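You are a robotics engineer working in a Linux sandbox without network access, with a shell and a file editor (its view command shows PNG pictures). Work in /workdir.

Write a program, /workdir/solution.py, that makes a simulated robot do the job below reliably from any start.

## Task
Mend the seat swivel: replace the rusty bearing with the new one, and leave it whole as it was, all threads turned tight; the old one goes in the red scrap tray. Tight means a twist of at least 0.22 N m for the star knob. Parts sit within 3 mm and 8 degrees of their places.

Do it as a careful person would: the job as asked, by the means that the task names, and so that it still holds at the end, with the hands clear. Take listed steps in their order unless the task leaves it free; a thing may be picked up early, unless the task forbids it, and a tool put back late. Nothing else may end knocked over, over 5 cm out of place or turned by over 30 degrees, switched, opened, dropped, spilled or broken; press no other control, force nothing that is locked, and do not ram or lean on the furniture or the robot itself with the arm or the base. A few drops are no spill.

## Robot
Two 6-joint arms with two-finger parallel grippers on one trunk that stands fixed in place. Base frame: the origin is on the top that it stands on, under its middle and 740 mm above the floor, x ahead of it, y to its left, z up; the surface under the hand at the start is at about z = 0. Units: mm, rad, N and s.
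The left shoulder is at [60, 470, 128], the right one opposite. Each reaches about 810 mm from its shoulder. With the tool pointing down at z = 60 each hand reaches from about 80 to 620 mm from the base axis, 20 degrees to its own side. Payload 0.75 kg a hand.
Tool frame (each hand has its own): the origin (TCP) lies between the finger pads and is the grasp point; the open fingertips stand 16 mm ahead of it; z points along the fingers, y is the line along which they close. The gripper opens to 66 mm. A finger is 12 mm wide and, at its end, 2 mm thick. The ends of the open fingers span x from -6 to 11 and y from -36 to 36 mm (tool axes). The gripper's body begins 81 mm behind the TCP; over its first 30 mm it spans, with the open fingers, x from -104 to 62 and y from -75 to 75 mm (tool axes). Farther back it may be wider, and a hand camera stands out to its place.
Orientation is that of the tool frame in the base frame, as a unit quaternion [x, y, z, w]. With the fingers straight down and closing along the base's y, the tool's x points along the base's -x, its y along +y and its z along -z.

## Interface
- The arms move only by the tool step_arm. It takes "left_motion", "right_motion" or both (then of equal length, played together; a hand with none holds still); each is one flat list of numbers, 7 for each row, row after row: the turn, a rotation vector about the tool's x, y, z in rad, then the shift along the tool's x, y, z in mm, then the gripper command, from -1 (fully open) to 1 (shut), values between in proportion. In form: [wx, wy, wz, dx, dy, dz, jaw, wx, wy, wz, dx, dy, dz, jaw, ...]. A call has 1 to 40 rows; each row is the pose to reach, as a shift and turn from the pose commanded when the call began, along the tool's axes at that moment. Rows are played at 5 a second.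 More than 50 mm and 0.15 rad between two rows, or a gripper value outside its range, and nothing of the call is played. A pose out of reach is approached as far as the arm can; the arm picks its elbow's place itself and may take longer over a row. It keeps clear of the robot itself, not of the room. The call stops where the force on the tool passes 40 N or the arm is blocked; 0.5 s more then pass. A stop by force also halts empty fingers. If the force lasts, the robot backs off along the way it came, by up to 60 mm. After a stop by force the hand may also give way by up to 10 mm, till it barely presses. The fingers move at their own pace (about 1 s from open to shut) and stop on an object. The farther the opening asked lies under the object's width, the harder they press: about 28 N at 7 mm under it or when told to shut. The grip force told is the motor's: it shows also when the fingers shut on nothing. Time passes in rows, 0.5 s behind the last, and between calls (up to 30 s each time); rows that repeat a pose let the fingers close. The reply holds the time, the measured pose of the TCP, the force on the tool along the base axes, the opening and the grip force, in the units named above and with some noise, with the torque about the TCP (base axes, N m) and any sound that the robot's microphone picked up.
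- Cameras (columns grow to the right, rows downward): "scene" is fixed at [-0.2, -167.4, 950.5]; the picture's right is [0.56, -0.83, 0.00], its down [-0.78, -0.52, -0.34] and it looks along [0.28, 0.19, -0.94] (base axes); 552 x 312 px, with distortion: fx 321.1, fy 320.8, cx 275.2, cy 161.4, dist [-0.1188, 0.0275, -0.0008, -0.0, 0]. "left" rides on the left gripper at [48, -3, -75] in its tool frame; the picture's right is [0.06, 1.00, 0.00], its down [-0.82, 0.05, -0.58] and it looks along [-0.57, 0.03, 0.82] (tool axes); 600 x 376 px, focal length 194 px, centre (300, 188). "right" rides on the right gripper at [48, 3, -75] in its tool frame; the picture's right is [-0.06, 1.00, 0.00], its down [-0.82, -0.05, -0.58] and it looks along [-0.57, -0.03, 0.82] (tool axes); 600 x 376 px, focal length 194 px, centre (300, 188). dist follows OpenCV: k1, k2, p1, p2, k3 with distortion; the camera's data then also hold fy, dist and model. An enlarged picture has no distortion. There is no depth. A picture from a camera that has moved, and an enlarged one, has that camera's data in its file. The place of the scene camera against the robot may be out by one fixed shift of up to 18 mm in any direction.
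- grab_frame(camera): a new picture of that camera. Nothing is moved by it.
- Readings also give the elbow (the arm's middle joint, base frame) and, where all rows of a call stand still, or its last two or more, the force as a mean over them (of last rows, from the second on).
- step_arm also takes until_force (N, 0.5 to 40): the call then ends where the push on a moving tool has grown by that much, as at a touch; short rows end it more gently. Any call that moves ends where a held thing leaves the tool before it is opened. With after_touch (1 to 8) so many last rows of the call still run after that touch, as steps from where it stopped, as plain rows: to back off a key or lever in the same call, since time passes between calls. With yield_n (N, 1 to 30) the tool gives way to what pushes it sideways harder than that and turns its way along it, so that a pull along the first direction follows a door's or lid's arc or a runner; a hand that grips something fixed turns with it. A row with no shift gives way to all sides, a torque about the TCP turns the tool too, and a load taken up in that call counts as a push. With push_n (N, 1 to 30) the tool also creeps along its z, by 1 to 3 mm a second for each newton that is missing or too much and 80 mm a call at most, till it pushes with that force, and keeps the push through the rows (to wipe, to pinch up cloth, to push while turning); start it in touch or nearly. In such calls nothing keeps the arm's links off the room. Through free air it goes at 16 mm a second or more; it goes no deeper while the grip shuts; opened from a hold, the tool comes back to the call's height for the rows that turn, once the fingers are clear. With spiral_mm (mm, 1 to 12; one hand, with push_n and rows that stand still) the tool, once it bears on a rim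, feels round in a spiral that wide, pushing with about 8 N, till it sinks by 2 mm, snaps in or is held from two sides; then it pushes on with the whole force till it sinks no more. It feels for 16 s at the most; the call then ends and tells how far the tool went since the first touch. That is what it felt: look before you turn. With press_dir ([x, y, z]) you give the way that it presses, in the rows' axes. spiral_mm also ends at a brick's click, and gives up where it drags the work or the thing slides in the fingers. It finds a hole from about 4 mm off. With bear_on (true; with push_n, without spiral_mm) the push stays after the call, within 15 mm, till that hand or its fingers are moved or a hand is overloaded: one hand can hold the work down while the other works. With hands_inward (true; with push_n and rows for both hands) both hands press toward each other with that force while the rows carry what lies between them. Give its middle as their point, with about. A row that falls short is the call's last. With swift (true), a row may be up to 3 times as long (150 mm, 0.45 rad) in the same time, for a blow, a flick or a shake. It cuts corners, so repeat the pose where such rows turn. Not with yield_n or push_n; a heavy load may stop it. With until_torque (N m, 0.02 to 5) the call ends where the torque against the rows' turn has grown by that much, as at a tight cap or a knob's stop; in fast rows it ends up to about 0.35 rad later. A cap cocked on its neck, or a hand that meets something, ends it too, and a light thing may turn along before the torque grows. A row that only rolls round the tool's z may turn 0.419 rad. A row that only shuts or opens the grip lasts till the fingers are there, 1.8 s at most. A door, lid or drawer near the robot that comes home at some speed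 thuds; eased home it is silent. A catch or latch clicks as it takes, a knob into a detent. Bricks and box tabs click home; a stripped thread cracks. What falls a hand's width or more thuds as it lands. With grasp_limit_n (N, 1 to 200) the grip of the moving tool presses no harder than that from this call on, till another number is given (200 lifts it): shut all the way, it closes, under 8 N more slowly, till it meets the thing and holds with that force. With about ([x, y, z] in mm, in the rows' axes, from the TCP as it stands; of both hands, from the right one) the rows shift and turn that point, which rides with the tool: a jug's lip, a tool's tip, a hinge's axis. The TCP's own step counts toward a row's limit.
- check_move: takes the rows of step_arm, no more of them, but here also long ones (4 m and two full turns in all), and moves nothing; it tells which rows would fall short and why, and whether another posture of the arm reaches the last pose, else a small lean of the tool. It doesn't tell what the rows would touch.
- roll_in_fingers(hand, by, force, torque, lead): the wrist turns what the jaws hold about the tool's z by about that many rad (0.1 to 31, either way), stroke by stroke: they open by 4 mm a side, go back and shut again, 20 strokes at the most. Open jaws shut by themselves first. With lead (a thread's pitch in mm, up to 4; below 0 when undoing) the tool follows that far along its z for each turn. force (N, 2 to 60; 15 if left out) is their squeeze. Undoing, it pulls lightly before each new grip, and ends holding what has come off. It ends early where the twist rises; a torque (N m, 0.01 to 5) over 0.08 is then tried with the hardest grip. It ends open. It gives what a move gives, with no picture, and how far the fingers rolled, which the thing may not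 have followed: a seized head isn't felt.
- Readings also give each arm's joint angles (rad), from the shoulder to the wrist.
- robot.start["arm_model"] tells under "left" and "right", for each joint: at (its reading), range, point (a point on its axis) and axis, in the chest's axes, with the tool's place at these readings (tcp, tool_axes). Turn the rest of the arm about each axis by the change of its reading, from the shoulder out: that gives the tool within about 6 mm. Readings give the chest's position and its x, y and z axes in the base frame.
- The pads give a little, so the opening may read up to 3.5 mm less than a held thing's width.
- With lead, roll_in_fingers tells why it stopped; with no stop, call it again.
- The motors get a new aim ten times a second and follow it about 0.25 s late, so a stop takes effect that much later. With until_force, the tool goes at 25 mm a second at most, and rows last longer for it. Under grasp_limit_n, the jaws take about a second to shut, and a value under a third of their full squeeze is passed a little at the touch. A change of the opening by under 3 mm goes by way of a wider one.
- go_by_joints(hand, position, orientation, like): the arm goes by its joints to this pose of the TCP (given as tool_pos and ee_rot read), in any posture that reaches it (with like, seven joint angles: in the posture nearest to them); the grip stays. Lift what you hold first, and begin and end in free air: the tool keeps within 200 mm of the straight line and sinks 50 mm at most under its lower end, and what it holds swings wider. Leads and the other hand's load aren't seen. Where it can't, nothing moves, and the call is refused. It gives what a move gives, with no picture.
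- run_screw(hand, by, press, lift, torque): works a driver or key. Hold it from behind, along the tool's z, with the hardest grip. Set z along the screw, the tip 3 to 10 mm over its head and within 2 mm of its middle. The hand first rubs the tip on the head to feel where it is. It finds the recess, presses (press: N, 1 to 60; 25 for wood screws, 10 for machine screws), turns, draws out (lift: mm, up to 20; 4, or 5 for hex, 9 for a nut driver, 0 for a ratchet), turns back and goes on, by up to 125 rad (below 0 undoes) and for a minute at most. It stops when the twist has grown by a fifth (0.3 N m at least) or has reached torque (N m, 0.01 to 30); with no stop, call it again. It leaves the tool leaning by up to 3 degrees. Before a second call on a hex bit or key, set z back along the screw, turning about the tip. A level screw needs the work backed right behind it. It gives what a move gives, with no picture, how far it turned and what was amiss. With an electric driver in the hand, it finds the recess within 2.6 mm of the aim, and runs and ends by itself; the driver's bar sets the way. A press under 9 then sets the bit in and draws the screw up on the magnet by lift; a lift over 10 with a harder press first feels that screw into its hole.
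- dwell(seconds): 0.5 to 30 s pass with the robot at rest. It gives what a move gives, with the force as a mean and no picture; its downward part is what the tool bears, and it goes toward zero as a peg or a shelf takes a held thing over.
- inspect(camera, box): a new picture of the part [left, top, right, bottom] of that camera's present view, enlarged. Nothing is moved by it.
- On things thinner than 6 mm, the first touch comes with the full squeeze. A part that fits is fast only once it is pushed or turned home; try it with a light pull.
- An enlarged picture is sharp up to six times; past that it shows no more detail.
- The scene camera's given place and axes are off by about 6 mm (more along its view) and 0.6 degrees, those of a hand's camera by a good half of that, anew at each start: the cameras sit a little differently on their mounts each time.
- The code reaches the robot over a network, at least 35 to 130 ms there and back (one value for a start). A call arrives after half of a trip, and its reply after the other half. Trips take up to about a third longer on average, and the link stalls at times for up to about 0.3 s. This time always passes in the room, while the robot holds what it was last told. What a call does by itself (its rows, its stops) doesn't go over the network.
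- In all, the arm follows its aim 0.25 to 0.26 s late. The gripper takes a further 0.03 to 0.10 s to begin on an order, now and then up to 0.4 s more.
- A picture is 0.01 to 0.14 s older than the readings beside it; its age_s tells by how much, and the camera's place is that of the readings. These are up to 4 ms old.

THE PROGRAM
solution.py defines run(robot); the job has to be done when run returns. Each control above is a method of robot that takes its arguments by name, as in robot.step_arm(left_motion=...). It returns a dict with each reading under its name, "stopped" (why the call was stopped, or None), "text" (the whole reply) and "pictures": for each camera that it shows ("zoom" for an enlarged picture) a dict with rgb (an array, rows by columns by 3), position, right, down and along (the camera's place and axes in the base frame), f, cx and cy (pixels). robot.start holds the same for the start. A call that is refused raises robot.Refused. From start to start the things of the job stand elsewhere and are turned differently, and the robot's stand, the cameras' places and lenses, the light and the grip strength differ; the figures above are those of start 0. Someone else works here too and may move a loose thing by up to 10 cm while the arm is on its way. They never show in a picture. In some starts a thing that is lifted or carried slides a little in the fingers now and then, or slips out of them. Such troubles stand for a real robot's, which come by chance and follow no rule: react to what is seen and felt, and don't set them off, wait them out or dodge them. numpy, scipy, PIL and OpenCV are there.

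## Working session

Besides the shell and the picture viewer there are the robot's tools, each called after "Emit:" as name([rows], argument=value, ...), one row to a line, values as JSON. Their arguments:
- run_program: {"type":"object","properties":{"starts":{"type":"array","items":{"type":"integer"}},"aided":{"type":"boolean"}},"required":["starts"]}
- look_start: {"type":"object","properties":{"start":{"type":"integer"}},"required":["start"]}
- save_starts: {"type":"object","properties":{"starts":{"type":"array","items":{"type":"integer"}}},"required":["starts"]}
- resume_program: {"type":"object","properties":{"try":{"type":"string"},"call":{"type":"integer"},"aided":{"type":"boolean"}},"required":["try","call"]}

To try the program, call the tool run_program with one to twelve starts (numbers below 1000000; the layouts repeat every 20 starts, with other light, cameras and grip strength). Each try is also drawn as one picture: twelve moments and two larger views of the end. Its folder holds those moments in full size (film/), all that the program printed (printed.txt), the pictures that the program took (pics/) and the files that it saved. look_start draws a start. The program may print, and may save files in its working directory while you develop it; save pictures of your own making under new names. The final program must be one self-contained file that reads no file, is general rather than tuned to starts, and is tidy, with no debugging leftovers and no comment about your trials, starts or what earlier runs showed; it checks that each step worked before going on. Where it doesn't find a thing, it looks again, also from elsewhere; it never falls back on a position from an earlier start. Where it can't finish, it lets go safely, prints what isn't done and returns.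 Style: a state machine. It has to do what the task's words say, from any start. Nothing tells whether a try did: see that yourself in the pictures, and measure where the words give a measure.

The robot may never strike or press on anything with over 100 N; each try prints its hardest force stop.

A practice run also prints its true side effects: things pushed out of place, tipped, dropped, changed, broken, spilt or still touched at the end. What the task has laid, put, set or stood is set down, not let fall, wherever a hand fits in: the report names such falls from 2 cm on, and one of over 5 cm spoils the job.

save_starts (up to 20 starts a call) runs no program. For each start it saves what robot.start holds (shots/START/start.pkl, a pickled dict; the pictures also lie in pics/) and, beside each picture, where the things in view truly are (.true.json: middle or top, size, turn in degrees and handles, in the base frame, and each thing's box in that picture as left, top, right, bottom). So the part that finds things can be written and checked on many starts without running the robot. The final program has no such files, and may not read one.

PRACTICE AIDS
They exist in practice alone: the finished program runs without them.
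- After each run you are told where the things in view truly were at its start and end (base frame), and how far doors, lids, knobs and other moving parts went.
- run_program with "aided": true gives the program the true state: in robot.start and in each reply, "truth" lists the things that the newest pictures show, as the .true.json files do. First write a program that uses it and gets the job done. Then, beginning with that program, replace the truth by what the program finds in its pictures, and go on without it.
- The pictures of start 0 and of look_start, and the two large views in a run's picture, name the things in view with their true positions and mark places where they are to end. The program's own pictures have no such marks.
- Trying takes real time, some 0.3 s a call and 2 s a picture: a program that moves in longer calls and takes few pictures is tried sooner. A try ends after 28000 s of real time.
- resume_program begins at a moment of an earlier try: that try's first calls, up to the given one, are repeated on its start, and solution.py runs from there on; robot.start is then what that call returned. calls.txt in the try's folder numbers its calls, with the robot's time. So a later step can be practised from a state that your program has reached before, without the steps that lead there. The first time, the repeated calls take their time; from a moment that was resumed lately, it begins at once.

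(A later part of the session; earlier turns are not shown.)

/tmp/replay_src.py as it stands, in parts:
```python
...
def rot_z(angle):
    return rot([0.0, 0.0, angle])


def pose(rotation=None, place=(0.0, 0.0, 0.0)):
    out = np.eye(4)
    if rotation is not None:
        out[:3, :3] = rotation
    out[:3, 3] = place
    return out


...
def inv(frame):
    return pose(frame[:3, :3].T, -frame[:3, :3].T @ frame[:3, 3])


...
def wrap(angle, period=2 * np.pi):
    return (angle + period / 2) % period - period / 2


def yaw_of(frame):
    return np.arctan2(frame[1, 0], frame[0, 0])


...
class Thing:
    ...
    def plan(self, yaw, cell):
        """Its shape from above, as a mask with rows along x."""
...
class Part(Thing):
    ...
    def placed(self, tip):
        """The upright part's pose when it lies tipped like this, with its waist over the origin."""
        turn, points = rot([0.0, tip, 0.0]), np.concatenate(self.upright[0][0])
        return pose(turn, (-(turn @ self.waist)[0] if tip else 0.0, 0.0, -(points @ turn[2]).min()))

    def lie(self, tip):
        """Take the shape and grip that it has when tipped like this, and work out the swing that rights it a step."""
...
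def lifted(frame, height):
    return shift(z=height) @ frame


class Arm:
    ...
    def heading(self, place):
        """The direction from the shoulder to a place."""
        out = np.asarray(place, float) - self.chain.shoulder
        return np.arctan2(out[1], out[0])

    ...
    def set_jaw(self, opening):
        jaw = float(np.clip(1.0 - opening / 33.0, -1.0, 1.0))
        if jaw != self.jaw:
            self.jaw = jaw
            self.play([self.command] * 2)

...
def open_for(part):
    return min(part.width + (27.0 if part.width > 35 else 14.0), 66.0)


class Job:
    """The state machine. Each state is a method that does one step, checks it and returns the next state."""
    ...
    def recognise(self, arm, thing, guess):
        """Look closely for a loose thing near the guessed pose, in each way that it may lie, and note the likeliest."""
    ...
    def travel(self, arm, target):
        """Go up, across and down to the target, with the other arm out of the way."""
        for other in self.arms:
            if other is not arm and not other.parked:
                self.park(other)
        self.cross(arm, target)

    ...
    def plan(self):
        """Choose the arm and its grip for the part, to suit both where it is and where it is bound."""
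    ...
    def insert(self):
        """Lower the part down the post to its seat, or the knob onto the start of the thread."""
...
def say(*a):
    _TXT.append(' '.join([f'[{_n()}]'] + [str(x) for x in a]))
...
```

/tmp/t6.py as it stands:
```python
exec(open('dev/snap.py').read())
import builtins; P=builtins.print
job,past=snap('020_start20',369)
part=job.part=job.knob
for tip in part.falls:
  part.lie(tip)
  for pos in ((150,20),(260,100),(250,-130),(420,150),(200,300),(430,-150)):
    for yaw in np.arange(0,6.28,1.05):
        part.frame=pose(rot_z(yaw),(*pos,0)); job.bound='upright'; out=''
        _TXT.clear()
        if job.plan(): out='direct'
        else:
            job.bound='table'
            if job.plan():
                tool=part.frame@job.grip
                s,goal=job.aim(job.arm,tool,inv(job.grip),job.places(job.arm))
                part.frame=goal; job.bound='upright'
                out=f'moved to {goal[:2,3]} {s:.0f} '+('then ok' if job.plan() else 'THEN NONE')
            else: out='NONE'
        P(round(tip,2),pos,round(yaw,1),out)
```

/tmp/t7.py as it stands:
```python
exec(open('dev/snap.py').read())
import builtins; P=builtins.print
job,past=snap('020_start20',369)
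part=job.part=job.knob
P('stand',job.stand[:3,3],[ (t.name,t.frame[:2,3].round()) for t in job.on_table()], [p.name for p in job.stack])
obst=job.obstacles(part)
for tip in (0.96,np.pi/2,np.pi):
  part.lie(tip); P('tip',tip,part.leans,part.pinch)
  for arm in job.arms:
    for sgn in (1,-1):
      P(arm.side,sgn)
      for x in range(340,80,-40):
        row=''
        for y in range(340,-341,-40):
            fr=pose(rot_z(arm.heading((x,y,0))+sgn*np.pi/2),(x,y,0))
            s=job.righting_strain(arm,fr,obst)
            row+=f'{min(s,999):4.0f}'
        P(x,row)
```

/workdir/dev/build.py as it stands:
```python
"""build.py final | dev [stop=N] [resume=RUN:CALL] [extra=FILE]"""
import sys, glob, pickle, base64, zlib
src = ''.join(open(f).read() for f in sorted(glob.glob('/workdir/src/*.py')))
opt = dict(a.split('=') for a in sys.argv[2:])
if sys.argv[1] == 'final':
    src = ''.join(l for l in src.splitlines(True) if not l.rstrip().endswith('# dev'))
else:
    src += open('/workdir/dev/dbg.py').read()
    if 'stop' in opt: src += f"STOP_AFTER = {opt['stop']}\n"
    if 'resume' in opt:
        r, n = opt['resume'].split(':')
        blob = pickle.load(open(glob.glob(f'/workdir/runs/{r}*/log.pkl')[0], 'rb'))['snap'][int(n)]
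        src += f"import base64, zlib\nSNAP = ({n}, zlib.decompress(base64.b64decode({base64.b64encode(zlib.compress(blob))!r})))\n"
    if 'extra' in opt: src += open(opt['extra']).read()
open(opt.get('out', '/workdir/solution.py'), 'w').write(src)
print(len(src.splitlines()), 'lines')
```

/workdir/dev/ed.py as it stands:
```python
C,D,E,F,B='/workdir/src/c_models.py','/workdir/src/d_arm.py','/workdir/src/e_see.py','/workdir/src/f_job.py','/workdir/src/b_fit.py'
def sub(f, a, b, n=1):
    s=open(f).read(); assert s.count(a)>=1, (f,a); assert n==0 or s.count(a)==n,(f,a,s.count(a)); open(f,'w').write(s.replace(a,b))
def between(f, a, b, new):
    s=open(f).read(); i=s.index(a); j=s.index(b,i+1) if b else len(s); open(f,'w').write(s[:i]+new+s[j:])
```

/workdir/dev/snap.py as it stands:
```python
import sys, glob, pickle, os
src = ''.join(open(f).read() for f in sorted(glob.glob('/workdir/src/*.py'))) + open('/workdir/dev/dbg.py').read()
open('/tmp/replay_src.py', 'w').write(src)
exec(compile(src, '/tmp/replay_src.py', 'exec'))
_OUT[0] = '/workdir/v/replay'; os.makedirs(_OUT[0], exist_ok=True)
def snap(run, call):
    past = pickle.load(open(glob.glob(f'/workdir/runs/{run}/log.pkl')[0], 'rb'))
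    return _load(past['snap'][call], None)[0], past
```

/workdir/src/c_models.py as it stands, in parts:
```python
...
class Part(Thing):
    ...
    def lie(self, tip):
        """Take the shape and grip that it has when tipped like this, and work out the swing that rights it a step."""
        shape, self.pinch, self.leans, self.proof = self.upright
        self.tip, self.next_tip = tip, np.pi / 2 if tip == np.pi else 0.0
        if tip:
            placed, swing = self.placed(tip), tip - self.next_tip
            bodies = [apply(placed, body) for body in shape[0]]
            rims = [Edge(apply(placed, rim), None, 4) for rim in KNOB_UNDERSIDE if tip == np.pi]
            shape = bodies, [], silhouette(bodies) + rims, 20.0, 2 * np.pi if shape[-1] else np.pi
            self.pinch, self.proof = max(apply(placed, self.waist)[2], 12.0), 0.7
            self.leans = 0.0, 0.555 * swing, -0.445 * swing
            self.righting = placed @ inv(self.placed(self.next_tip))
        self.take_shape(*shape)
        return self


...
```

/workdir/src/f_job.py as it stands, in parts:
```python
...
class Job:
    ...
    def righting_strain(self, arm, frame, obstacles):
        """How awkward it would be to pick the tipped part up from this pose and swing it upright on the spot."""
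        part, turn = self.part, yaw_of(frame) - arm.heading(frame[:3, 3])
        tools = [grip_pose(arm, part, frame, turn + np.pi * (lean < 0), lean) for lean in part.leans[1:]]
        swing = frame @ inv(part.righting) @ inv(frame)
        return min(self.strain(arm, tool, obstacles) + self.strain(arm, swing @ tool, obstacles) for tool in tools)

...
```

```bash
cd /workdir && sed -i 's/turn + np.pi \* (lean < 0), lean) for lean in part.leans\[1:\]/turn + np.pi * (lean > 0), lean) for lean in part.leans[1:]/' src/f_job.py && sed -i 's/for tip in (0.96,np.pi\/2,np.pi)/for tip in (0.96,np.pi\/2)/' /tmp/t7.py && python /tmp/t7.py && time python /tmp/t6.py > /tmp/t6.out; awk '{k=$NF; if ($0 ~ /THEN NONE/) k="THENNONE"; c[$1" "$2$3" "k]++} END {for (x in c) print x, c[x]}' /tmp/t6.out | sort
```

```text
stand [332.44 -14.28  -0.  ] [('star knob', array([150.,  20.])), ('rusty bearing', array([ 311., -287.])), ('scrap tray', array([ 312., -283.]))] ['new bearing', 'spider', 'brass collar']
tip 0.96 (0.0, 0.5328, -0.42719999999999997) 20.23549183748454
left 1
340  245 226 184  22 172 231 360 496 515 187 607 649 573 596 672 715 784 849
300  251 220 190  12  34 188 275 463 466 545 600 567 561 593 645 696 754 822
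260  264 226 172  12  12  34 250 390 412 432 381 487 513 510 625 687 746 806
220  395 220 175  12  12  12 186 245 242 341 349 450 439 446 488 586 649 682
180  448 229 152  12  13  13 195 370 422 447 427 286 411 425 448 509 570 631
140  497 257  31  12  13 187 322 495 372 392 300 234 316 376 436 497 559 621
100  538 275  18  12  12 163 258 353 322 342 319 249 305 366 428 489 552 614
left -1
340  256 230 200  18 158 225 344 493 521 187 604 654 587 580 672 706 787 844
300  263 231 191  16  34 184 262 464 480 542 605 584 577 586 653 695 751 827
260  275 229 181  13  12  34 241 374 418 463 500 493 524 528 626 686 747 806
220  406 235 181  13  12  12 186 247 239 331 340 456 442 447 503 610 680 699
180  449 238 167  12  12  12 180 359 412 450 431 291 427 437 448 509 570 631
140  489 266  45  12  12 177 322 487 383 501 315 249 320 377 436 498 559 621
100  528 271  19  12  12 159 258 353 322 347 326 252 305 366 428 490 552 614
right 1
340  963 782 659 549 501 533 578 612 565  46 504 447 216 349 352 349 352 357
300  930 762 596 522 477 514 531 585 561 497 463 419 266 361 352 333 342 357
260  920 739 565 502 444 424 485 491 467 486 402 355 222  30 211 360 357 360
220  922 718 546 485 425 424 425 356 343 288 229 243 153  12  12 153 218 373
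180  905 698 533 472 411 418 413 447 435 436 385 220  24  12  12  12  24 203
140  897 679 523 462 400 347 374 322 500 489 365 434 188  12  12  12  44 101
100  899 661 517 455 393 332 278 336 354 322 334 258 164  12  12  18  58  96
right -1
340  951 786 661 546 488 529 565 611 565  46 499 467 224 358 353 352 352 356
300  939 767 596 522 477 503 521 566 564 498 456 423 255 366 356 339 342 357
260  935 739 570 502 443 424 483 477 464 456 400 365 217  14 181 360 356 355
220  918 718 546 485 425 420 425 359 341 289 214 242 153  13  13  36 194 369
180  898 705 533 472 411 408 406 424 439 436 393 232  24  13  13  13  24  87
140  906 679 523 462 400 340 359 307 391 492 364 322 197  13  12  12  45  92
100  892 661 517 455 393 332 275 324 349 323 337 258 164  12  12  18  58  96
tip 1.5707963267948966 (0.0, 0.8717919613711677, -0.699004365423729) 22.1024938379016
left 1
340  254 260 303 368 425 469 444 460 534 189 627 637 645 660 712 767 821 886
300  257 268 257 186  52 238 296 439 463 510 541 564 649 619 664 714 766 841
260  251 288 247 166  15 159 225 439 510 472 402 523 537 548 624 702 762 820
220  273 282 237  71 194 235 441 538 564 579 560 501 482 485 541 600 677 720
180  325 290 214 174 221 278 478 592 646 626 555 387 490 466 524 587 645 707
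140  510 312 183  12  34 214 464 629 589 621 532 475 443 429 505 575 637 699
100  556 292  31  12  12 164 426 547 555 556 485 417 369 398 439 507 564 624
left -1
340  244 264 299 382 425 476 444 467 522 189 613 657 655 658 728 754 841 899
300  257 272 272 190  72 358 396 463 477 534 553 570 635 611 665 715 771 840
260  258 285 254 185  13  40 213 421 499 483 516 545 551 556 639 702 757 824
220  285 301 246 171 175 216 418 509 556 576 562 511 509 499 552 619 690 731
180  328 308 227 175 213 267 461 587 634 637 557 398 494 471 537 595 654 721
140  500 315 183  12  30 214 465 640 622 642 553 495 456 432 519 585 648 706
100  576 304  38  12  12 164 433 571 570 573 505 437 389 400 450 527 584 642
right 1
340  999 951 802 674 609 572 616 618 598  48 479 461 425 478 427 380 355 402
300  971 857 701 581 517 556 549 533 542 510 469 394 438 372 364 346 352 396
260  966 762 605 509 480 527 539 516 497 506 471 348 353 199 213 364 364 397
220  957 740 572 491 464 456 481 547 613 579 529 473 393 363 207 196 216 400
180  950 720 539 478 419 428 486 564 634 658 613 536 430 391 340 193 201 242
140  959 696 530 468 407 411 511 561 661 600 642 556 250  61 161 182 223 245
100  960 675 523 462 400 383 465 519 580 564 554 449 306  13  13  22  76 240
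right -1
340  999 940 810 666 598 559 605 606 594  47 502 447 432 473 425 373 355 400
300  990 837 701 561 508 555 545 547 519 489 458 375 428 369 362 354 345 394
260  961 772 619 508 480 512 518 498 485 509 486 359 353 193 201 350 365 385
220  965 747 584 491 459 442 472 544 616 593 541 505 404 370 214 190 198 388
180  969 723 548 478 417 428 482 543 626 672 628 545 322 380 331 183 194 226
140  972 696 530 468 407 411 497 541 643 567 622 549 242  44  41 163 212 245
100  954 674 523 462 400 374 446 498 560 558 530 433 306  12  12  18  57 121
0.96 (150,20) direct 3
0.96 (150,20) ok 3
0.96 (200,300) direct 4
0.96 (200,300) ok 2
0.96 (250,-130) direct 3
0.96 (250,-130) ok 3
0.96 (260,100) direct 3
0.96 (260,100) ok 3
0.96 (420,150) NONE 2
0.96 (420,150) direct 2
0.96 (420,150) ok 2
0.96 (430,-150) NONE 4
0.96 (430,-150) direct 1
0.96 (430,-150) ok 1
1.57 (150,20) ok 6
1.57 (200,300) direct 1
1.57 (200,300) ok 5
1.57 (250,-130) NONE 2
1.57 (250,-130) direct 1
1.57 (250,-130) ok 3
1.57 (260,100) NONE 2
1.57 (260,100) direct 1
1.57 (260,100) ok 3
1.57 (420,150) NONE 4
1.57 (420,150) ok 2
1.57 (430,-150) NONE 4
1.57 (430,-150) ok 2
3.14 (150,20) ok 6
3.14 (200,300) NONE 2
3.14 (200,300) direct 1
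3.14 (200,300) ok 3
3.14 (250,-130) NONE 2
3.14 (250,-130) direct 1
3.14 (250,-130) ok 3
3.14 (260,100) NONE 2
3.14 (260,100) direct 1
3.14 (260,100) ok 3
3.14 (420,150) NONE 4
3.14 (420,150) ok 2
3.14 (430,-150) NONE 6
real	0m34.422s
user	0m34.354s
sys	0m0.059s
```

```bash
cd /workdir && python - <<'EOF'
import sys; sys.path.insert(0,'dev')
from ed import *
sub(C,"self.leans = 0.0, 0.555 * swing, -0.445 * swing","self.leans = 0.0, 0.25, -0.25, 0.555 * swing, -0.445 * swing")
sub(F,"for lean in part.leans[1:]]","for lean in part.leans[-2:]]")
EOF
time python /tmp/t6.py > /tmp/t6.out; awk '{k=$NF; if ($0 ~ /THEN NONE/) k="THENNONE"; c[$1" "$2$3" "k]++} END {for (x in c) print x, c[x]}' /tmp/t6.out | sort | grep NONE; grep -c . /tmp/t6.out; grep moved /tmp/t6.out | head -20
```

```text
0.96 (430,-150) NONE 2
1.57 (260,100) NONE 2
1.57 (430,-150) NONE 4
3.14 (260,100) NONE 2
3.14 (430,-150) NONE 6
108
0.96 (150, 20) 4.2 moved to [191. 120.] 15 then ok
0.96 (260, 100) 0.0 moved to [231. 140.] 11 then ok
0.96 (260, 100) 4.2 moved to [231. 140.] 11 then ok
0.96 (260, 100) 5.2 moved to [231. 140.] 11 then ok
0.96 (250, -130) 0.0 moved to [ 211. -160.] 11 then ok
0.96 (250, -130) 1.0 moved to [ 211. -160.] 11 then ok
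0.96 (250, -130) 2.1 moved to [ 211. -160.] 11 then ok
0.96 (420, 150) 1.0 moved to [291. 180.] 13 then ok
0.96 (420, 150) 5.2 moved to [291. 180.] 13 then ok
0.96 (200, 300) 1.0 moved to [171. 240.] 17 then ok
0.96 (200, 300) 2.1 moved to [171. 240.] 17 then ok
0.96 (430, -150) 1.0 moved to [ 171. -180.] 17 then ok
0.96 (430, -150) 3.2 moved to [ 211. -160.] 11 then ok
1.57 (150, 20) 0.0 moved to [270. 160.] 30 then ok
1.57 (150, 20) 1.0 moved to [ 130. -200.] 44 then ok
1.57 (150, 20) 2.1 moved to [270. 160.] 27 then ok
1.57 (150, 20) 3.2 moved to [270. 160.] 27 then ok
1.57 (150, 20) 4.2 moved to [ 130. -200.] 51 then ok
1.57 (150, 20) 5.2 moved to [270. 160.] 30 then ok
1.57 (260, 100) 2.1 moved to [270. 160.] 13 then ok
real	0m58.617s
user	0m58.179s
sys	0m0.093s
```

```bash
cd /workdir && grep -n "STATE" runs/016_start20/say.txt | grep -i choose; cat dev/dbg.py; cat src/e_see.py
```

```text
18:[18] STATE choose  None right t 14.4
121:[137] STATE choose star knob table right t 189.6
145:[169] STATE choose brass collar table right t 237.3
169:[198] STATE choose spider table right t 279.3
193:[226] STATE choose rusty bearing tray right t 316.8
240:[277] STATE choose new bearing post left t 376.7
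283:[323] STATE choose spider post right t 439.4
320:[364] STATE choose brass collar post right t 488.1
435:[484] STATE choose star knob post right t 714.8


# ---- development harness
import pickle as _pk, os as _os, time as _time, traceback as _tb, sys as _sys, types as _types, io as _io
np.set_printoptions(precision=2, suppress=True, linewidth=200)
_LOG = []; _SNAP = {}; _TXT = []; _OUT = ['.']; _N = [0]; _BASE = [0]
_mod = _types.ModuleType('devmod'); _sys.modules['devmod'] = _mod
for _k, _v in list(globals().items()):
    if isinstance(_v, type) and _v.__module__ == Job.__module__ and _k != 'Job':
        _v.__module__ = 'devmod'; setattr(_mod, _k, _v)
Job.__module__ = 'devmod'; _mod.Job = Job
def _n(): return len(_LOG) + _BASE[0]
def say(*a):
    _TXT.append(' '.join([f'[{_n()}]'] + [str(x) for x in a]))
def show(name, pic, fit, *extra):
    _N[0] += 1
    im = (np.clip(pic.rgb / 255, 0, 1) ** .7 * 255).astype(np.uint8)[:, :, ::-1].copy()
    if len(fit.marks):
        for q, h in zip(*fit.marks[:2]): cv2.circle(im, tuple(int(v) for v in np.round(q)), 1, (0, 255, 255) if h else (0, 0, 255), -1)
    cv2.putText(im, f'c{_n()} {name} {fit.found}/{fit.sought}', (4, 370), 0, .5, (255, 255, 0), 1)
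    cv2.imwrite(f'{_OUT[0]}/f{_n():04d}_{_N[0]:03d}_{name.replace(" ", "_")}.jpg', im, [cv2.IMWRITE_JPEG_QUALITY, 85])
    say('  see', name, f'{fit.found}/{fit.sought}={fit.share:.2f}', *extra)
class _P(_pk.Pickler):
    def persistent_id(s, o): return 'robot' if isinstance(o, _Rec) else 'view' if isinstance(o, np.ndarray) and o.ndim == 3 and o.shape[0] > 300 else None
def enter(job, state):
    say('STATE', state.__name__, job.part.name if job.part else '', job.bound, job.arm.side if job.arm else '', 't', _TIME[0])
    b = _io.BytesIO(); _P(b).dump((job, state.__name__)); _SNAP[_n()] = b.getvalue()
    if _SET[0] > STOP_AFTER or len(_LOG) > MAX_CALLS: raise _End()
_TIME = [0]; _SET = [0]; MAX_CALLS = 1100
def _pack(r):
    r = dict(r)
    r['pictures'] = {k: {**p, 'rgb': cv2.imencode('.png', np.asarray(p['rgb']))[1]} for k, p in (r.get('pictures') or {}).items()}
    return r
def _unpack(r):
    r = dict(r)
    r['pictures'] = {k: {**p, 'rgb': cv2.imdecode(p['rgb'], 1)} for k, p in r['pictures'].items()}
    return r
class _End(BaseException): pass
_STD = ('stops so far', 'time', 'left_', 'right_', 'chest', 'left joints', 'right joints', 'taken')
class _Rec:
    def __init__(s, robot, past=None):
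        s.robot = robot; s.past = past
        s.start = _unpack(past['start']) if past else robot.start
        s.Refused = robot.Refused if robot else type('Refused', (Exception,), {})
        s.first = _pack(s.start)
    def __getattr__(s, name):
        def f(**kw):
            if len(_LOG) > MAX_CALLS + 100: raise _End()
            if s.robot is None:
                n = _n() - s.past['base']
                if n >= len(s.past['log']): raise _End()
                nm, _, r = s.past['log'][n]
                if nm != name: say('REPLAY DIVERGES', nm, name); raise _End()
                _LOG.append((nm, kw, r)); r = _unpack(r)
            else:
                try: r = getattr(s.robot, name)(**kw)
                except s.Refused as e: say('REFUSED', name, e); raise
                _LOG.append((name, kw, _pack(r)))
            _TIME[0] = r.get('time', _TIME[0])
            extra = [l for l in r['text'].split('\n') if l and not l.startswith(_STD) and 'times; it has' not in l]
            if extra or r['stopped']: say('  >>', name, {k: v for k, v in kw.items() if 'motion' not in k}, r['stopped'], '|', ' | '.join(extra))
            return r
        return f
_print = print
def print(*a):
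    _SET[0] += str(a[0]).startswith('Setback')
    say('PRINT', *a); _print(f'[{_n()}]', *a)
def _load(blob, rec):
    u = _pk.Unpickler(_io.BytesIO(blob)); u.persistent_load = lambda k: rec if k == 'robot' else None
    return u.load()
def _go_on(job, state, robot):
    while state is not None:
        enter(job, state)
        state = job.step(state, robot.Refused)
    print('left to do:', job.left_to_do())
_run = run
def run(robot, past=None, at=None):
    rec = _Rec(robot, past); t0 = _time.time()
    try:
        if SNAP is not None or at is not None:
            _BASE[0], blob = (at, past['snap'][at]) if at is not None else SNAP
            job, name = _load(blob, rec); job.patience = PATIENCE; _upgrade(job)
            _go_on(job, HOOK(job, name), rec)
        else: _run(rec)
    except _End: say('END')
    except Exception: print(_tb.format_exc(), 'CRASH')
    print('real', round(_time.time() - t0), 'cpu', round(_time.process_time()), 'sim', _TIME[0], 'pics', sum(1 for l in _LOG if l[2]['pictures']))
    open(_OUT[0] + '/say.txt', 'w').write('\n'.join(_TXT) + '\n')
    if robot is not None: _pk.dump({'start': rec.first, 'log': _LOG, 'snap': _SNAP, 'base': _BASE[0]}, open('log.pkl', 'wb'))
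class Knob: pass
Knob.__module__ = 'devmod'; _mod.Knob = Knob
def _upgrade(job):
    if hasattr(job.old, 'fallen'): return
    new = dict(old=make_bearing(job.old.name, job.old.tints), new=make_bearing(job.new.name, job.new.tints), spider=make_spider(), collar=make_collar(), knob=make_knob(), tray=make_tray())
    swap = {id(getattr(job, k)): v for k, v in new.items()}
    for k, v in new.items():
        v.frame = getattr(job, k).frame
    job.stack = [swap[id(p)] for p in job.stack]; job.wanted = [swap[id(p)] for p in job.wanted]
    if job.part is not None: job.part = swap[id(job.part)]
    for k, v in new.items(): setattr(job, k, v)
def HOOK(job, name): return getattr(job, name)
SNAP = None
STOP_AFTER = 99


# ---------------------------------------------------------------- finding things

TABLE = np.array([[40.0, -480.0], [590.0, 480.0]])
CELL = 1.5


def blobs(mask, least):
    count, labels, stats, _ = cv2.connectedComponentsWithStats(mask.astype(np.uint8))
    return [labels == k for k in np.argsort(-stats[:, 4]) if k and stats[k, 4] >= least]


def on_plane(picture, pixels, z):
    """Where the rays through the pixels meet the level plane at that height."""
    rays = picture.rays(pixels) @ picture.camera[:3, :3].T
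    eye = picture.camera[:3, 3]
    return eye + rays * (z - eye[2]) / np.minimum(rays[..., 2:], -0.05)


def find_stand(picture):
    """The stand's pose in the camera's frame, searched for in the whole picture."""
    green = cv2.GaussianBlur((picture.rgb * picture.white) @ GREENER.astype(np.float32), (0, 0), 1) > 9
    joined = cv2.morphologyEx(green.astype(np.uint8), cv2.MORPH_CLOSE, np.ones((25, 25), np.uint8))
    blind = picture.mask(picture.hand, 4)
    edges = stand_edges([drum(26, 56, 133)])
    best = Fit(np.eye(4))
    for region in blobs(joined, 200)[:5]:
        spots = on_plane(picture, np.argwhere(region & green)[:, ::-1], 15.0)
        middle = (np.percentile(spots, 2, axis=0) + np.percentile(spots, 98, axis=0)) / 2
        if not (150 < middle[0] < 520 and abs(middle[1]) < 330):
            continue
        for yaw in np.arange(-6, 6) * np.pi / 12:
            guess = inv(picture.camera) @ pose(rot_z(yaw), (middle[0], middle[1], 0.0))
            steps = grid(0, 0, [-0.09, 0, 0.09], span(36, 4), span(36, 4), [-15, 0, 15])
            fit = locate(picture, edges, guess, [0.06, 0.06, 0.3, 60, 60, 25], steps, blind, 2.5, keep=1, spacing=3)
            if fit.found > best.found and fit.share > 0.45:
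                best = fit
    return best


def from_above(picture, z):
    """The table as a map with rows along x, true for what lies at the height z, and which cells of it were seen."""
    xs, ys = np.meshgrid(*[np.arange(low, high, CELL) for low, high in TABLE.T], indexing="ij")
    points = apply(inv(picture.camera), np.stack([xs, ys, np.full(xs.shape, z)], -1))
    pixels = picture.project(points)
    seen = picture.inside(pixels) & (points[..., 2] > 20) & ~picture.covered(pixels, picture.mask(picture.hand, 4))
    return picture.sample(pixels) * picture.white, seen


def grain(image, contrast):
    """The direction of the edges in each cell, as a vector at twice their angle that is as long as they are clear."""
    soft = cv2.GaussianBlur(np.atleast_3d(image).astype(np.float32), (0, 0), 0.7)
    down, along = (np.atleast_3d(slope) for slope in np.gradient(soft, axis=(0, 1)))
    strength = (down ** 2 + along ** 2).mean(2) + contrast ** 2
    return np.dstack([(down ** 2 - along ** 2).mean(2) / strength, (2 * down * along).mean(2) / strength])


def candidates(picture, thing, most):
    """The likeliest poses of a thing that lies on the table, by its shape from above and its colour."""
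    image, seen = from_above(picture, thing.level)
    edges = cv2.GaussianBlur(grain(image, 2.5) * seen[..., None], (0, 0), 0.5 + thing.radius / 50)
    coloured = (thing.has_colour(image) & seen).astype(np.float32)
    yaws = np.arange(0.0, thing.period, 8.0 / thing.radius) if thing.period else [0.0]
    scores = []
    for yaw in yaws:
        plan = thing.plan(yaw, CELL)
        outline = grain(plan, 60.0)
        agreed = sum(cv2.filter2D(edges[..., k], -1, outline[..., k], borderType=cv2.BORDER_CONSTANT) for k in (0, 1))
        cover = cv2.filter2D(coloured, -1, plan / plan.sum(), borderType=cv2.BORDER_CONSTANT)
        scores.append(agreed / np.linalg.norm(outline, axis=2).sum() * np.clip(2 * cover, 0, 1))
    best, turn = np.max(scores, 0), np.argmax(scores, 0)
    found = []
    while len(found) < most and best.max() > 0.2:
        cell = np.unravel_index(best.argmax(), best.shape)
        found.append(pose(rot_z(yaws[turn[cell]]), (*(TABLE[0] + CELL * np.array(cell)), 0.0)))
        cv2.circle(best, (int(cell[1]), int(cell[0])), int(thing.radius / CELL), 0.0, -1)
    return found


def match(picture, thing, guess, reach, turn=0.1, tilt=0.015, hidden_by=(), depth=None):
    """The thing's fit, with its true pose, if the picture shows it within `reach` mm and `turn` rad of the guess.
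    `depth` is how far off its height may be, if that is known better."""
    frame, depth = inv(picture.camera) @ guess, depth or reach
    blind = picture.mask(picture.hand + [apply(inv(picture.camera), body) for body in hidden_by], 3)
    distance = max(np.linalg.norm(frame[:3, 3]), 50.0)
    step = max(3.5 * distance / picture.f, reach / 9)
    blur = step * picture.f / distance
    turn_step = 1.5 * step / thing.radius
    steps = grid(0, 0, span(turn_step, turn_step) if thing.period else 0, span(reach, step), span(reach, step),
                 span(depth, 0.8 * distance * turn_step))
    steps[:, 3:] = steps[:, 3:] * [1, 1, 0] + steps[:, 5:] * unit(inv(frame)[:3, 3])
    doubt = [tilt, tilt, 0.3 if thing.period else 1e-4, reach + 2, reach + 2, depth + 2]
    turns = span(turn, 3 * turn_step) if thing.period and turn > 1.5 * turn_step else [0.0]
    fit = max((locate(picture, thing.edges, frame @ pose(rot_z(angle)), doubt, steps, blind, blur, keep=2)
               for angle in turns), key=Fit.merit)
    shown = picture.mask([apply(fit.frame, body) for body in thing.bodies]) > blind
    colour = np.median(picture.rgb[shown], axis=0) * picture.white if shown.any() else np.ones(3)  # dev
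    show(thing.name + (f' tip{thing.tip:.1f}' if thing.tip else ''), picture, fit, 'z', round((picture.camera @ fit.frame)[2, 3], 1), 'tint', np.log(np.maximum(colour[:2], 4) / np.maximum(colour[1:], 4)), 'off', (inv(frame) @ fit.frame)[:3, 3], np.degrees(rotvec(inv(frame) @ fit.frame)))  # dev
    if fit.share > thing.proof and fit.found > 40 and thing.has_colour(picture.rgb[shown] * picture.white).sum() > 0.3 * shown.sum():
        return Fit(picture.camera @ fit.frame, fit.found, fit.sought)
    return None


def match_stand(picture, guess, on_post, proof):
    """The fit of the stand near its guessed pose, or None."""
    frame, blind = inv(picture.camera) @ guess, picture.mask(picture.hand, 5)
    for reach, turn, blur in ((6, 0.0, 3.0), (36, 0.09, 8.0)):
        steps = grid(0, 0, span(turn, 0.03), span(reach, blur / 2), span(reach, blur / 2), span(reach, 12))
        fit = locate(picture, stand_edges(on_post), frame, [0.03] * 3 + [2 * reach] * 3, steps, blind, blur)
        show("stand", picture, fit)  # dev
        if fit.share > proof and fit.found > 50:
            return fit
    return None
```

```bash
cd /workdir && cat > /tmp/x_tip.py <<'EOF'
_choose, _places = Job.choose, Job.places
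TODO = [('knob', np.pi / 2), ('knob', np.pi)]
FORCED = []
def places(self, arm): return FORCED[:] or _places(self, arm)
def choose(self):
    FORCED.clear()
    if TODO:
        part, tip = getattr(self, TODO[0][0]), TODO[0][1]
        if abs(part.tip - tip) < 0.01:
            TODO.pop(0); say('TIPPED', part.name, tip)
            return self.choose
        part.fallen = True
        spot = np.array([140.0, 190.0, 0.0])
        if np.linalg.norm(part.frame[:2, 3] - spot[:2]) > 40:
            FORCED.append(spot); self.part, self.bound = part, 'table'
            if self.plan(): return self.approach
            say('NO MOVE'); FORCED.clear()
        swing = part.tip - tip
        arm = self.arms[0]
        if not part.tip:
            part.frame = part.frame @ pose(rot_z(2 * np.pi / 5 * round(wrap(arm.heading(part.frame[:3, 3]) + np.pi / 2 - yaw_of(part.frame)) / (2 * np.pi / 5)))); part.period = 2 * np.pi
        part.leans = 0.555 * swing, -0.445 * swing, -0.555 * swing, 0.445 * swing
        if part is self.knob and not part.tip: part.pinch = 17.0
        self.rig = part.placed(part.tip) @ inv(part.placed(tip)), tip
        part.righting, part.next_tip = self.rig
        self.part, self.bound = part, 'upright'
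        if not self.plan(): say('NO PLAN'); TODO.pop(0); part.lie(part.tip); return self.choose
        return self.approach2
    return _choose(self)
def approach2(self):
    arm, part = self.arm, self.part
    arm.set_jaw(open_for(part))
    for gap in (60, 20):
        self.travel(arm, lifted(part.frame @ self.grip, gap))
        f, t = part.frame, part.tip; self.recognise(arm, part, f); part.lie(t); part.frame = pose(f[:3, :3], part.frame[:3, 3])
    part.righting, part.next_tip = self.rig
    return self.grasp
Job.choose, Job.approach2, Job.places = choose, approach2, places
EOF
python dev/build.py dev stop=4 resume=016_start20:364 extra=/tmp/x_tip.py; ls runs | tail -5; head -3 runs/016_start20/calls.txt
```

```text
1811 lines
016_start9
017_start11
018_start37
019_start20
020_start20
1 0.1 s inspect
2 2.8 s step_arm
3 2.9 s inspect
```

Emit:
resume_program(try="016_start20", call=364)

```text
start 20: the program ran to its end; ended at 963 s after 268 calls; force stops 0; side effects: sw base was pushed out of place; sw knob is still touched; picture: runs/021_start20/film.png
truly, at the start (base frame, mm): new bearing middle [274.0, 179.0, 8.0], turned -180.0 degrees; seat spider middle [349.0, -11.0, 86.0], turned -90.0 degrees; brass collar middle [349.0, -11.0, 105.0], turned -90.0 degrees; star knob middle [349.0, -12.0, 121.0], turned -90.0 degrees; rusty bearing middle [349.0, -11.0, 64.0], turned -90.0 degrees; scrap top [315.0, -278.0, 4.0], turned -117.0 degrees; swivel stand middle [349.0, -11.0, 60.0], turned -90.0 degrees; red scrap tray middle [315.0, -278.0, 15.0], turned -117.0 degrees; leaflet middle [645.0, -19.0, 133.0], turned -88.0 degrees
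truly, at the end (base frame, mm): new bearing middle [207.0, 163.0, 64.0], turned -176.0 degrees; seat spider middle [207.0, 163.0, 86.0], turned -86.0 degrees; brass collar middle [207.0, 162.0, 105.0], turned -124.0 degrees; star knob middle [205.0, 168.0, 151.0], turned -2.0 degrees; rusty bearing middle [316.0, -282.0, 12.0], turned -141.0 degrees; scrap top [315.0, -278.0, 4.0], turned -117.0 degrees; swivel stand middle [207.0, 163.0, 60.0], turned -86.0 degrees; yellow duster middle [278.0, 478.0, 25.0], its own corners [[383.0, 517.0, 5.0], [330.0, 433.0, 29.0], [223.0, 416.0, 39.0], [223.0, 545.0, 61.0]], 21% lying open; cloth tub middle [389.0, 474.0, 40.0], turned -90.0 degrees; green cloth middle [478.0, 483.0, 34.0], its own corners [[509.0, 480.0, 5.0], [454.0, 398.0, 7.0], [545.0, 405.0, 53.0], [494.0, 580.0, 62.0]], 26% lying open
[591] Setback: the arm was stopped
[632] Setback: the star knob has shifted in the fingers
[632] Setback: there is no room for the star knob
[632] Setback: there is no room for the star knob
[632] Setback: there is no room for the star knob
[632] real 460 cpu 60 sim 963.2 pics 55
```

```bash
cd /workdir && grep -v "  lower\|sight\|see stand" runs/021_start20/say.txt | cut -c1-220 | head -230
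```

```text
[364] STATE approach star knob post right t 0
[368]   see star knob 187/199=0.94 z 1.1 tint [-0.01 -0.05] off [0.25 1.06 0.78] [-0.68  0.04 -0.05]
[370]   see star knob 199/205=0.97 z 0.4 tint [-0.02 -0.09] off [ 0.28  0.26 -0.76] [-0.28 -0.05 -0.02]
[370] STATE grasp star knob post right t 496.4
[372] settle 1 [-0.02  0.19 -0.04] [ 0.1  -0.08  0.36] push 5.3
[373] shut star knob 39.6 [-0.55  0.86 -1.03]
[373] STATE lift star knob post right t 501.8
[376]   see star knob 171/178=0.96 z 28.0 tint [ 0.01 -0.07] off [ 0.76 -0.07 -0.15] [-0.38  0.58  0.77]
[376] STATE carry star knob post right t 504.5
[376] held star knob slide 0.9 z 0.9 tilt 0.007
[376] aim star knob post 21.0 [332.44 -14.28 109.5 ]
[380]   see star knob 150/174=0.86 z 122.6 tint [ 0.01 -0.05] off [-0.13 -0.3   0.22] [-0.36  0.02 -0.34]
[380] STATE line_up star knob post right t 511.4
[388] settle 6 [ 0.18  0.02 -0.08] [ 0.19 -0.12 -0.91] push 12.9
[389]   see star knob 167/178=0.94 z 125.1 tint [ 0.   -0.03] off [0.13 0.18 0.03] [ 0.42 -0.11  0.32]
[390] held star knob slide 0.7 z 1.1 tilt 0.005
[390] STATE insert star knob post right t 525.7
[394] inserted star knob over rest 0.0 [0.6  1.07]
[394] STATE screw star knob post right t 530.1
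[397] stroke 138.4 7.6 0.05
[398]   eased -4.7 [ 0.8  1.2 -6.3] 138.4
[399]   pull 0.1 -19.4
[401] STATE wind star knob post right t 542.4
[405]   see star knob 245/285=0.86 z 116.4 tint [ 0.01 -0.02] off [-0.43  0.89 -0.11] [0.12 0.13 0.32]
[405] knob [  0.3    0.35 116.42] -174.58313991543474
[405] STATE grasp star knob post right t 546.1
[408] settle 3 [ 0.12  0.15 -0.  ] [ 0.76 -0.72  1.33] push 5.9
[409] shut star knob 39.6 [-0.9  -0.47 -0.1 ]
[409] STATE screw star knob post right t 554.6
[411] stroke 138.7 14.4 0.02
[412] STATE wind star knob post right t 562.1
[416]   see star knob 250/288=0.87 z 115.4 tint [ 0.01 -0.03] off [ 0.49  0.9  -0.39] [ 0.1  -0.09  0.23]
[416] knob [  0.38   0.21 115.43] -103.44403804566291
[416] STATE grasp star knob post right t 565.9
[418] settle 2 [-0.03  0.2   0.25] [ 0.23 -0.24 -0.67] push 6.0
[419] shut star knob 39.6 [-0.36  0.14 -3.05]
[419] STATE screw star knob post right t 572.5
[421] stroke 134.7 16.0 0.05
[422] STATE wind star knob post right t 579.2
[426]   see star knob 252/285=0.88 z 114.3 tint [ 0.01 -0.02] off [ 0.99 -1.   -0.39] [ 0.08 -0.15  0.16]
[426] knob [  0.45   0.   114.33] -31.696525350174817
[426] STATE grasp star knob post right t 583.0
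[434] settle 8 [-0.13 -0.14  0.38] [-1.24  0.3   1.63] push 9.2
[435] shut star knob 39.6 [0.72 0.18 1.45]
[435] STATE screw star knob post right t 601.0
[437] stroke 137.9 6.6 0.05
[438] STATE wind star knob post right t 607.7
[442]   see star knob 255/286=0.89 z 113.7 tint [ 0.01 -0.02] off [-0.08 -0.97  0.31] [-0.16 -0.23  1.46]
[442] knob [  0.54   0.17 113.73] 41.66442248521903
[442] STATE grasp star knob post right t 611.4
[445] settle 3 [0.09 0.13 0.19] [-0.16  0.06 -0.03] push 7.1
[446] shut star knob 39.6 [ 0.26  0.19 -0.15]
[446] STATE screw star knob post right t 619.5
[448] stroke 135.8 0.1 0.06
[449] STATE wind star knob post right t 626.9
[453]   see star knob 247/280=0.88 z 112.5 tint [ 0.01 -0.02] off [-1.07  0.62 -0.4 ] [-0.3   0.04 -0.  ]
[453] knob [  0.3   -0.02 112.53] 112.37750738440857
[453] STATE grasp star knob post right t 630.6
[458] settle 5 [-0.25  0.2  -0.13] [-0.17 -0.24 -0.78] push 11.2
[459] shut star knob 38.4 [ 0.2   0.36 -5.24]
[459] STATE screw star knob post right t 643.2
[461] stroke 128.9 5.0 0.05
[462] STATE wind star knob post right t 650.1
[466]   see star knob 252/284=0.89 z 111.6 tint [ 0.01 -0.03] off [-0.38  1.09  0.46] [ 0.01 -0.01  6.38]
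[466] knob [  0.51   0.08 111.61] -168.92946417033127
[466] STATE grasp star knob post right t 653.9
[471] settle 4 [ 0.02 -0.1  -0.11] [-0.1   0.34 -0.11] push 10.7
[472] shut star knob 39.6 [ 0.05  0.26 -0.11]
[472] STATE screw star knob post right t 665.6
[474] stroke 133.8 3.3 0.1
[475] STATE wind star knob post right t 684.1
[479]   see star knob 256/283=0.90 z 110.7 tint [ 0.01 -0.02] off [ 1.2   0.66 -0.23] [0.2  0.16 0.59]
[479] knob [  0.57   0.03 110.71] -102.71682175061005
[479] STATE grasp star knob post right t 687.8
[481] settle 2 [0.13 0.01 0.21] [-0.13 -0.04  1.28] push 6.5
[482] shut star knob 39.6 [ 0.13 -0.01  1.08]
[482] STATE screw star knob post right t 694.5
[483]   >> step_arm {'until_torque': 0.15} stopped in row 32 (right hand): the torque grew by the amount asked; the commanded pose is now the measured one | stopped in row 32 (right hand): the torque grew by the amount a
[483] STATE tighten star knob post right t 702.8
[483]   tighten -0.103 -0.183 0.0
[484]   tighten -0.106 0.099 0.033
[485]   tighten -0.089 0.237 0.044
[486]   tighten -0.065 0.278 0.051
[487]   tighten -0.033 0.333 0.048
[488]   tighten -0.01 0.356 0.055
[489] STATE choose star knob post right t 708.0
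[489] plan star knob table strain 34.4 left (np.float64(0.0), np.float64(-0.46))
[489] STATE approach star knob table left t 708.0
[497]   see star knob 248/271=0.92 z 110.6 tint [ 0.01 -0.05] off [ 1.04 -0.84  0.68] [0.22 0.08 0.54]
[497] STATE wind star knob table left t 722.4
[500]   see star knob 259/280=0.93 z 110.8 tint [ 0.02 -0.04] off [-0.64 -0.76  0.18] [0.11 0.43 0.23]
[500] knob [  0.78   0.46 110.82] 129.62630734546156
[500] STATE grasp star knob table left t 725.3
[504] settle 3 [0.23 0.18 0.21] [-0.01 -0.12 -1.37] push 15.3
[505] shut star knob 39.6 [ 0.1   0.25 -1.19]
[505] STATE unscrew star knob table left t 734.9
[508] STATE wind star knob table left t 739.9
[512]   see star knob 248/282=0.88 z 111.2 tint [ 0.02 -0.05] off [ 1.89  0.86 -1.37] [-0.02 -0.05 -0.59]
[512] knob [  0.73  -0.1  111.24] 30.82409085793386
[512] STATE grasp star knob table left t 743.6
[514] settle 2 [-0.03  0.23 -0.13] [-0.2  -0.23 -0.11] push 13.7
[515] shut star knob 39.6 [ 0.   -0.15 -1.02]
[515] STATE unscrew star knob table left t 750.2
[518] STATE wind star knob table left t 755.4
[522]   see star knob 249/283=0.88 z 112.0 tint [ 0.02 -0.04] off [-0.6   0.97 -0.94] [ 0.02 -0.08 -0.32]
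[522] knob [  0.12  -0.34 111.96] -40.04868475631532
[522] STATE grasp star knob table left t 759.2
[528] settle 6 [-0.16 -0.08  0.05] [-0.46  0.14  0.32] push 1.7
[529] shut star knob 39.6 [-0.31  0.32 -0.07]
[529] STATE unscrew star knob table left t 773.7
[532] STATE wind star knob table left t 778.8
[536]   see star knob 251/282=0.89 z 113.5 tint [ 0.02 -0.04] off [-1.61  0.56 -0.29] [ 0.17  0.   -1.47]
[536] knob [  0.42  -0.14 113.45] -113.25342401799388
[536] STATE grasp star knob table left t 782.5
[537] settle 1 [ 0.12  0.1  -0.11] [-0.21 -0.4  -0.33] push 12.9
[538] shut star knob 39.6 [-0.11 -0.19 -0.23]
[538] STATE unscrew star knob table left t 786.7
[541] STATE wind star knob table left t 791.8
[545]   see star knob 246/279=0.88 z 113.8 tint [ 0.02 -0.04] off [-0.64 -1.29 -1.18] [-0.05  0.17 -0.2 ]
[545] knob [  0.52  -0.17 113.84] 175.8105879849452
[545] STATE grasp star knob table left t 795.5
[549] settle 4 [-0.03 -0.06 -0.08] [-0.13  0.34 -0.19] push 14.2
[550] shut star knob 39.6 [0.55 0.31 0.12]
[550] STATE unscrew star knob table left t 805.6
[553] STATE wind star knob table left t 810.7
[557]   see star knob 248/280=0.89 z 113.8 tint [ 0.02 -0.04] off [ 1.27 -1.23 -1.65] [-0.11 -0.03  0.03]
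[557] knob [  0.36  -0.39 113.75] 104.24778892263413
[557] STATE grasp star knob table left t 814.6
[558] settle 1 [ 0.07 -0.1  -0.12] [-0.11 -0.23 -0.74] push 11.3
[559] shut star knob 39.6 [0.21 0.   2.72]
[559] STATE unscrew star knob table left t 819.0
[562] STATE wind star knob table left t 824.4
[566]   see star knob 252/283=0.89 z 115.9 tint [ 0.02 -0.04] off [1.3  0.77 1.16] [-0.   -0.29 -0.55]
[566] knob [  0.48  -0.2  115.9 ] 31.591778096145504
[566] STATE grasp star knob table left t 828.3
[569] settle 3 [-0.13 -0.06 -0.25] [ 0.2   0.17 -1.38] push 6.8
[570] shut star knob 39.6 [-0.17  0.02  0.13]
[570] STATE unscrew star knob table left t 836.8
[573]   pull 0.1 -24.1
[575] STATE wind star knob table left t 844.0
[579]   see star knob 253/282=0.90 z 117.2 tint [ 0.02 -0.04] off [-0.38  1.56 -0.24] [ 0.25 -0.16 -0.08]
[579] knob [  0.47  -0.04 117.23] -39.32115691218869
[579] STATE grasp star knob table left t 847.8
[583] settle 4 [-0.06  0.04 -0.17] [ 0.67 -0.27 -1.28] push 15.2
[584] shut star knob 39.6 [-0.07 -0.05  2.75]
[584] STATE unscrew star knob table left t 858.4
[587]   pull 3.6 -12.1
[587] STATE lift star knob table left t 863.3
[588]   see star knob 161/169=0.95 z 130.2 tint [ 0.03 -0.07] off [ 0.22 -0.15  0.17] [-0.92 -0.39  0.02]
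[588] STATE carry star knob table left t 863.3
[588] aim star knob table 0.0 [140. 190.   0.]
[591]   >> step_arm {} stopped in row 16 (left hand): the held thing left the tool; the commanded pose is now the measured one | stopped in row 16 (left hand): the held thing left the tool; the commanded pose is now the 
[591] PRINT Setback: the arm was stopped
[591] STATE recover star knob table left t 873.9
[592] STATE take_stock star knob table left t 875.7
[593]   see star knob 59/169=0.35 z -7.6 tint [0.17 0.09] off [ -3.08 -13.93  -7.63] [-0.05  0.08 44.36]
[593]   see star knob tip1.0 59/150=0.39 z 2.8 tint [0.15 0.04] off [-12.21   2.81   2.83] [  5.06   0.61 175.57]
[593]   see star knob tip1.6 107/204=0.52 z 0.0 tint [0.16 0.05] off [-2.74  2.37  0.03] [  1.95   4.16 -21.45]
[593]   see star knob tip3.1 93/266=0.35 z 1.1 tint [0.17 0.09] off [ 11.56 -11.54   1.07] [ -6.66  -4.03 175.87]
[595]   see star knob 56/128=0.44 z -18.6 tint [ 0.01 -0.04] off [ -7.56 -19.76 -18.62] [  0.15  -0.15 -39.08]
[595]   see star knob tip1.0 62/126=0.49 z 1.9 tint [ 0.01 -0.04] off [ -9.41 -10.25   1.92] [ 1.7  -0.11 26.82]
[595]   see star knob tip1.6 104/160=0.65 z -1.1 tint [ 0.01 -0.04] off [ -4.61 -15.92  -1.14] [-4.3  -2.01 -2.79]
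[595]   see star knob tip3.1 83/218=0.38 z -2.5 tint [0.04 0.02] off [-1.66  7.35 -2.46] [ -4.76  -1.49 -86.87]
[596]   see star knob 31/69=0.45 z -6.6 tint [-0.   -0.13] off [ 0.66 -4.3  -6.65] [ 0.11 -0.1  -2.35]
[596]   see star knob tip1.0 35/80=0.44 z -1.9 tint [-0.22 -0.23] off [ 9.98  4.77 -1.91] [0.14 0.43 0.82]
[596]   see star knob tip1.6 34/80=0.42 z -2.4 tint [-0.22 -0.22] off [11.84  8.58 -2.36] [  -1.12    1.46 -156.66]
[596]   see star knob tip3.1 51/101=0.50 z 0.4 tint [-0.2 -0.2] off [-10.52  -6.8    0.4 ] [ -1.45   1.86 -21.35]
[597]   see star knob 65/145=0.45 z -7.5 tint [ 0.02 -0.02] off [ 2.99 -9.21 -7.48] [  0.39  -0.3  -20.88]
[597]   see star knob tip1.0 92/167=0.55 z 0.7 tint [ 0.02 -0.05] off [ -0.31 -10.41   0.71] [  6.94   4.47 -96.79]
[597]   see star knob tip1.6 88/171=0.51 z -0.7 tint [ 0.02 -0.04] off [-2.52 -3.64 -0.7 ] [  7.22  -4.64 168.83]
[597]   see star knob tip3.1 98/234=0.42 z 0.9 tint [0.17 0.09] off [ 1.46 15.72  0.87] [-1.48  1.22 27.58]
[598]   see star knob 34/55=0.62 z -5.9 tint [ 0.01 -0.04] off [-6.46  1.85 -5.85] [  0.02  -0.15 -13.53]
[598]   see star knob tip1.0 37/62=0.60 z -2.6 tint [-0.17 -0.21] off [ 2.18  5.27 -2.59] [  -0.74   -0.07 -144.87]
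[598]   see star knob tip1.6 38/61=0.62 z -3.1 tint [-0.16 -0.19] off [ 2.25 11.86 -3.1 ] [ 0.97  0.21 65.99]
[598]   see star knob tip3.1 58/91=0.64 z -2.2 tint [ 0.   -0.02] off [-10.8   -0.73  -2.25] [ -1.86   1.35 178.8 ]
[599]   see star knob 45/127=0.35 z 0.3 tint [0.04 0.03] off [-10.61   0.04   0.29] [-0.06  0.17 29.15]
[599]   see star knob tip1.0 70/155=0.45 z 4.9 tint [ 0.04 -0.05] off [-11.03   4.26   4.88] [  1.48   2.82 -61.49]
[599]   see star knob tip1.6 87/153=0.57 z 1.1 tint [0.21 0.08] off [  2.81 -10.28   1.14] [-0.2   3.83  7.21]
[599]   see star knob tip3.1 74/199=0.37 z -3.0 tint [ 0.02 -0.06] off [ 0.15 16.05 -2.96] [   0.64    2.52 -135.69]
[611]   see star knob 210/216=0.97 z 121.0 tint [-0.   -0.09] off [-1.34 -2.18  8.55] [ 1.09 -1.53 19.82]
[611] STATE choose star knob table left t 920.0
[611] plan star knob table strain 227.0 left (np.float64(0.0), np.float64(0.31))
[611] NO MOVE
[611] plan star knob upright strain 77.2 right (np.float64(0.87), np.float64(2.1))
[611] STATE approach2 star knob upright right t 920.0
[617]   see star knob 189/202=0.94 z 116.2 tint [-0.   -0.04] off [ 0.14 -1.26 -4.84] [-0.86  0.27 -0.72]
[617]   see star knob tip1.0 66/117=0.56 z 25.3 tint [0.07 0.14] off [7.49 5.27 0.25] [ -2.25   2.63 177.83]
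[617]   see star knob tip1.6 89/143=0.62 z 26.4 tint [0.02 0.06] off [3.65 6.73 1.42] [ 3.7  -3.49 95.25]
[617]   see star knob tip3.1 88/195=0.45 z 26.7 tint [0.08 0.09] off [ -0.76 -11.86   1.67] [  3.13  -3.51 -91.73]
[619]   see star knob 186/208=0.89 z 115.4 tint [-0.   -0.05] off [ 0.21  0.18 -0.82] [-0.72  0.1  -0.86]
[619]   see star knob tip1.0 57/95=0.60 z 22.9 tint [0.03 0.15] off [ 9.01  6.72 -2.15] [ -0.53  -2.46 -16.  ]
[619]   see star knob tip1.6 82/126=0.65 z 22.2 tint [ 0.01 -0.01] off [10.55  7.07 -2.81] [  0.88   2.84 -94.72]
[619]   see star knob tip3.1 80/170=0.47 z 24.1 tint [0.13 0.09] off [  3.25 -14.39  -0.86] [ 0.55 -1.27 51.58]
[619] STATE grasp star knob upright right t 938.7
[626] settle 6 [-0.16 -0.02 -0.07] [-0.75 -0.17  0.04] push 7.0
[627] shut star knob 39.6 [ 2.59  0.45 -1.71]
[627] STATE unscrew star knob upright right t 958.9
[629]   pull 5.0 -6.1
[629] STATE lift star knob upright right t 961.1
[632]   see star knob 72/181=0.40 z 141.9 tint [-0.02 -0.08] off [-3.85 -3.75  0.64] [3.06 0.07 3.13]
[632]   see star knob 105/188=0.56 z 138.2 tint [-0.03 -0.07] off [1.05 2.96 2.18] [  9.62   4.46 -21.04]
[632] PRINT Setback: the star knob has shifted in the fingers
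[632] STATE recover star knob upright right t 963.2
[632] STATE carry star knob upright right t 963.2
[632] aim star knob upright 215.0 [110. -80.   0.]
[632] STATE carry star knob table right t 963.2
[632] aim star knob table 215.0 [110. -80.   0.]
[632] PRINT Setback: there is no room for the star knob
[632] STATE recover star knob table right t 963.2
[632] STATE carry star knob table right t 963.2
[632] aim star knob table 215.0 [110. -80.   0.]
[632] PRINT Setback: there is no room for the star knob
[632] STATE recover star knob table right t 963.2
[632] STATE carry star knob table right t 963.2
[632] aim star knob table 215.0 [110. -80.   0.]
[632] PRINT Setback: there is no room for the star knob
[632] STATE recover star knob table right t 963.2
[632] END
[632] PRINT real 460 cpu 60 sim 963.2 pics 55
```

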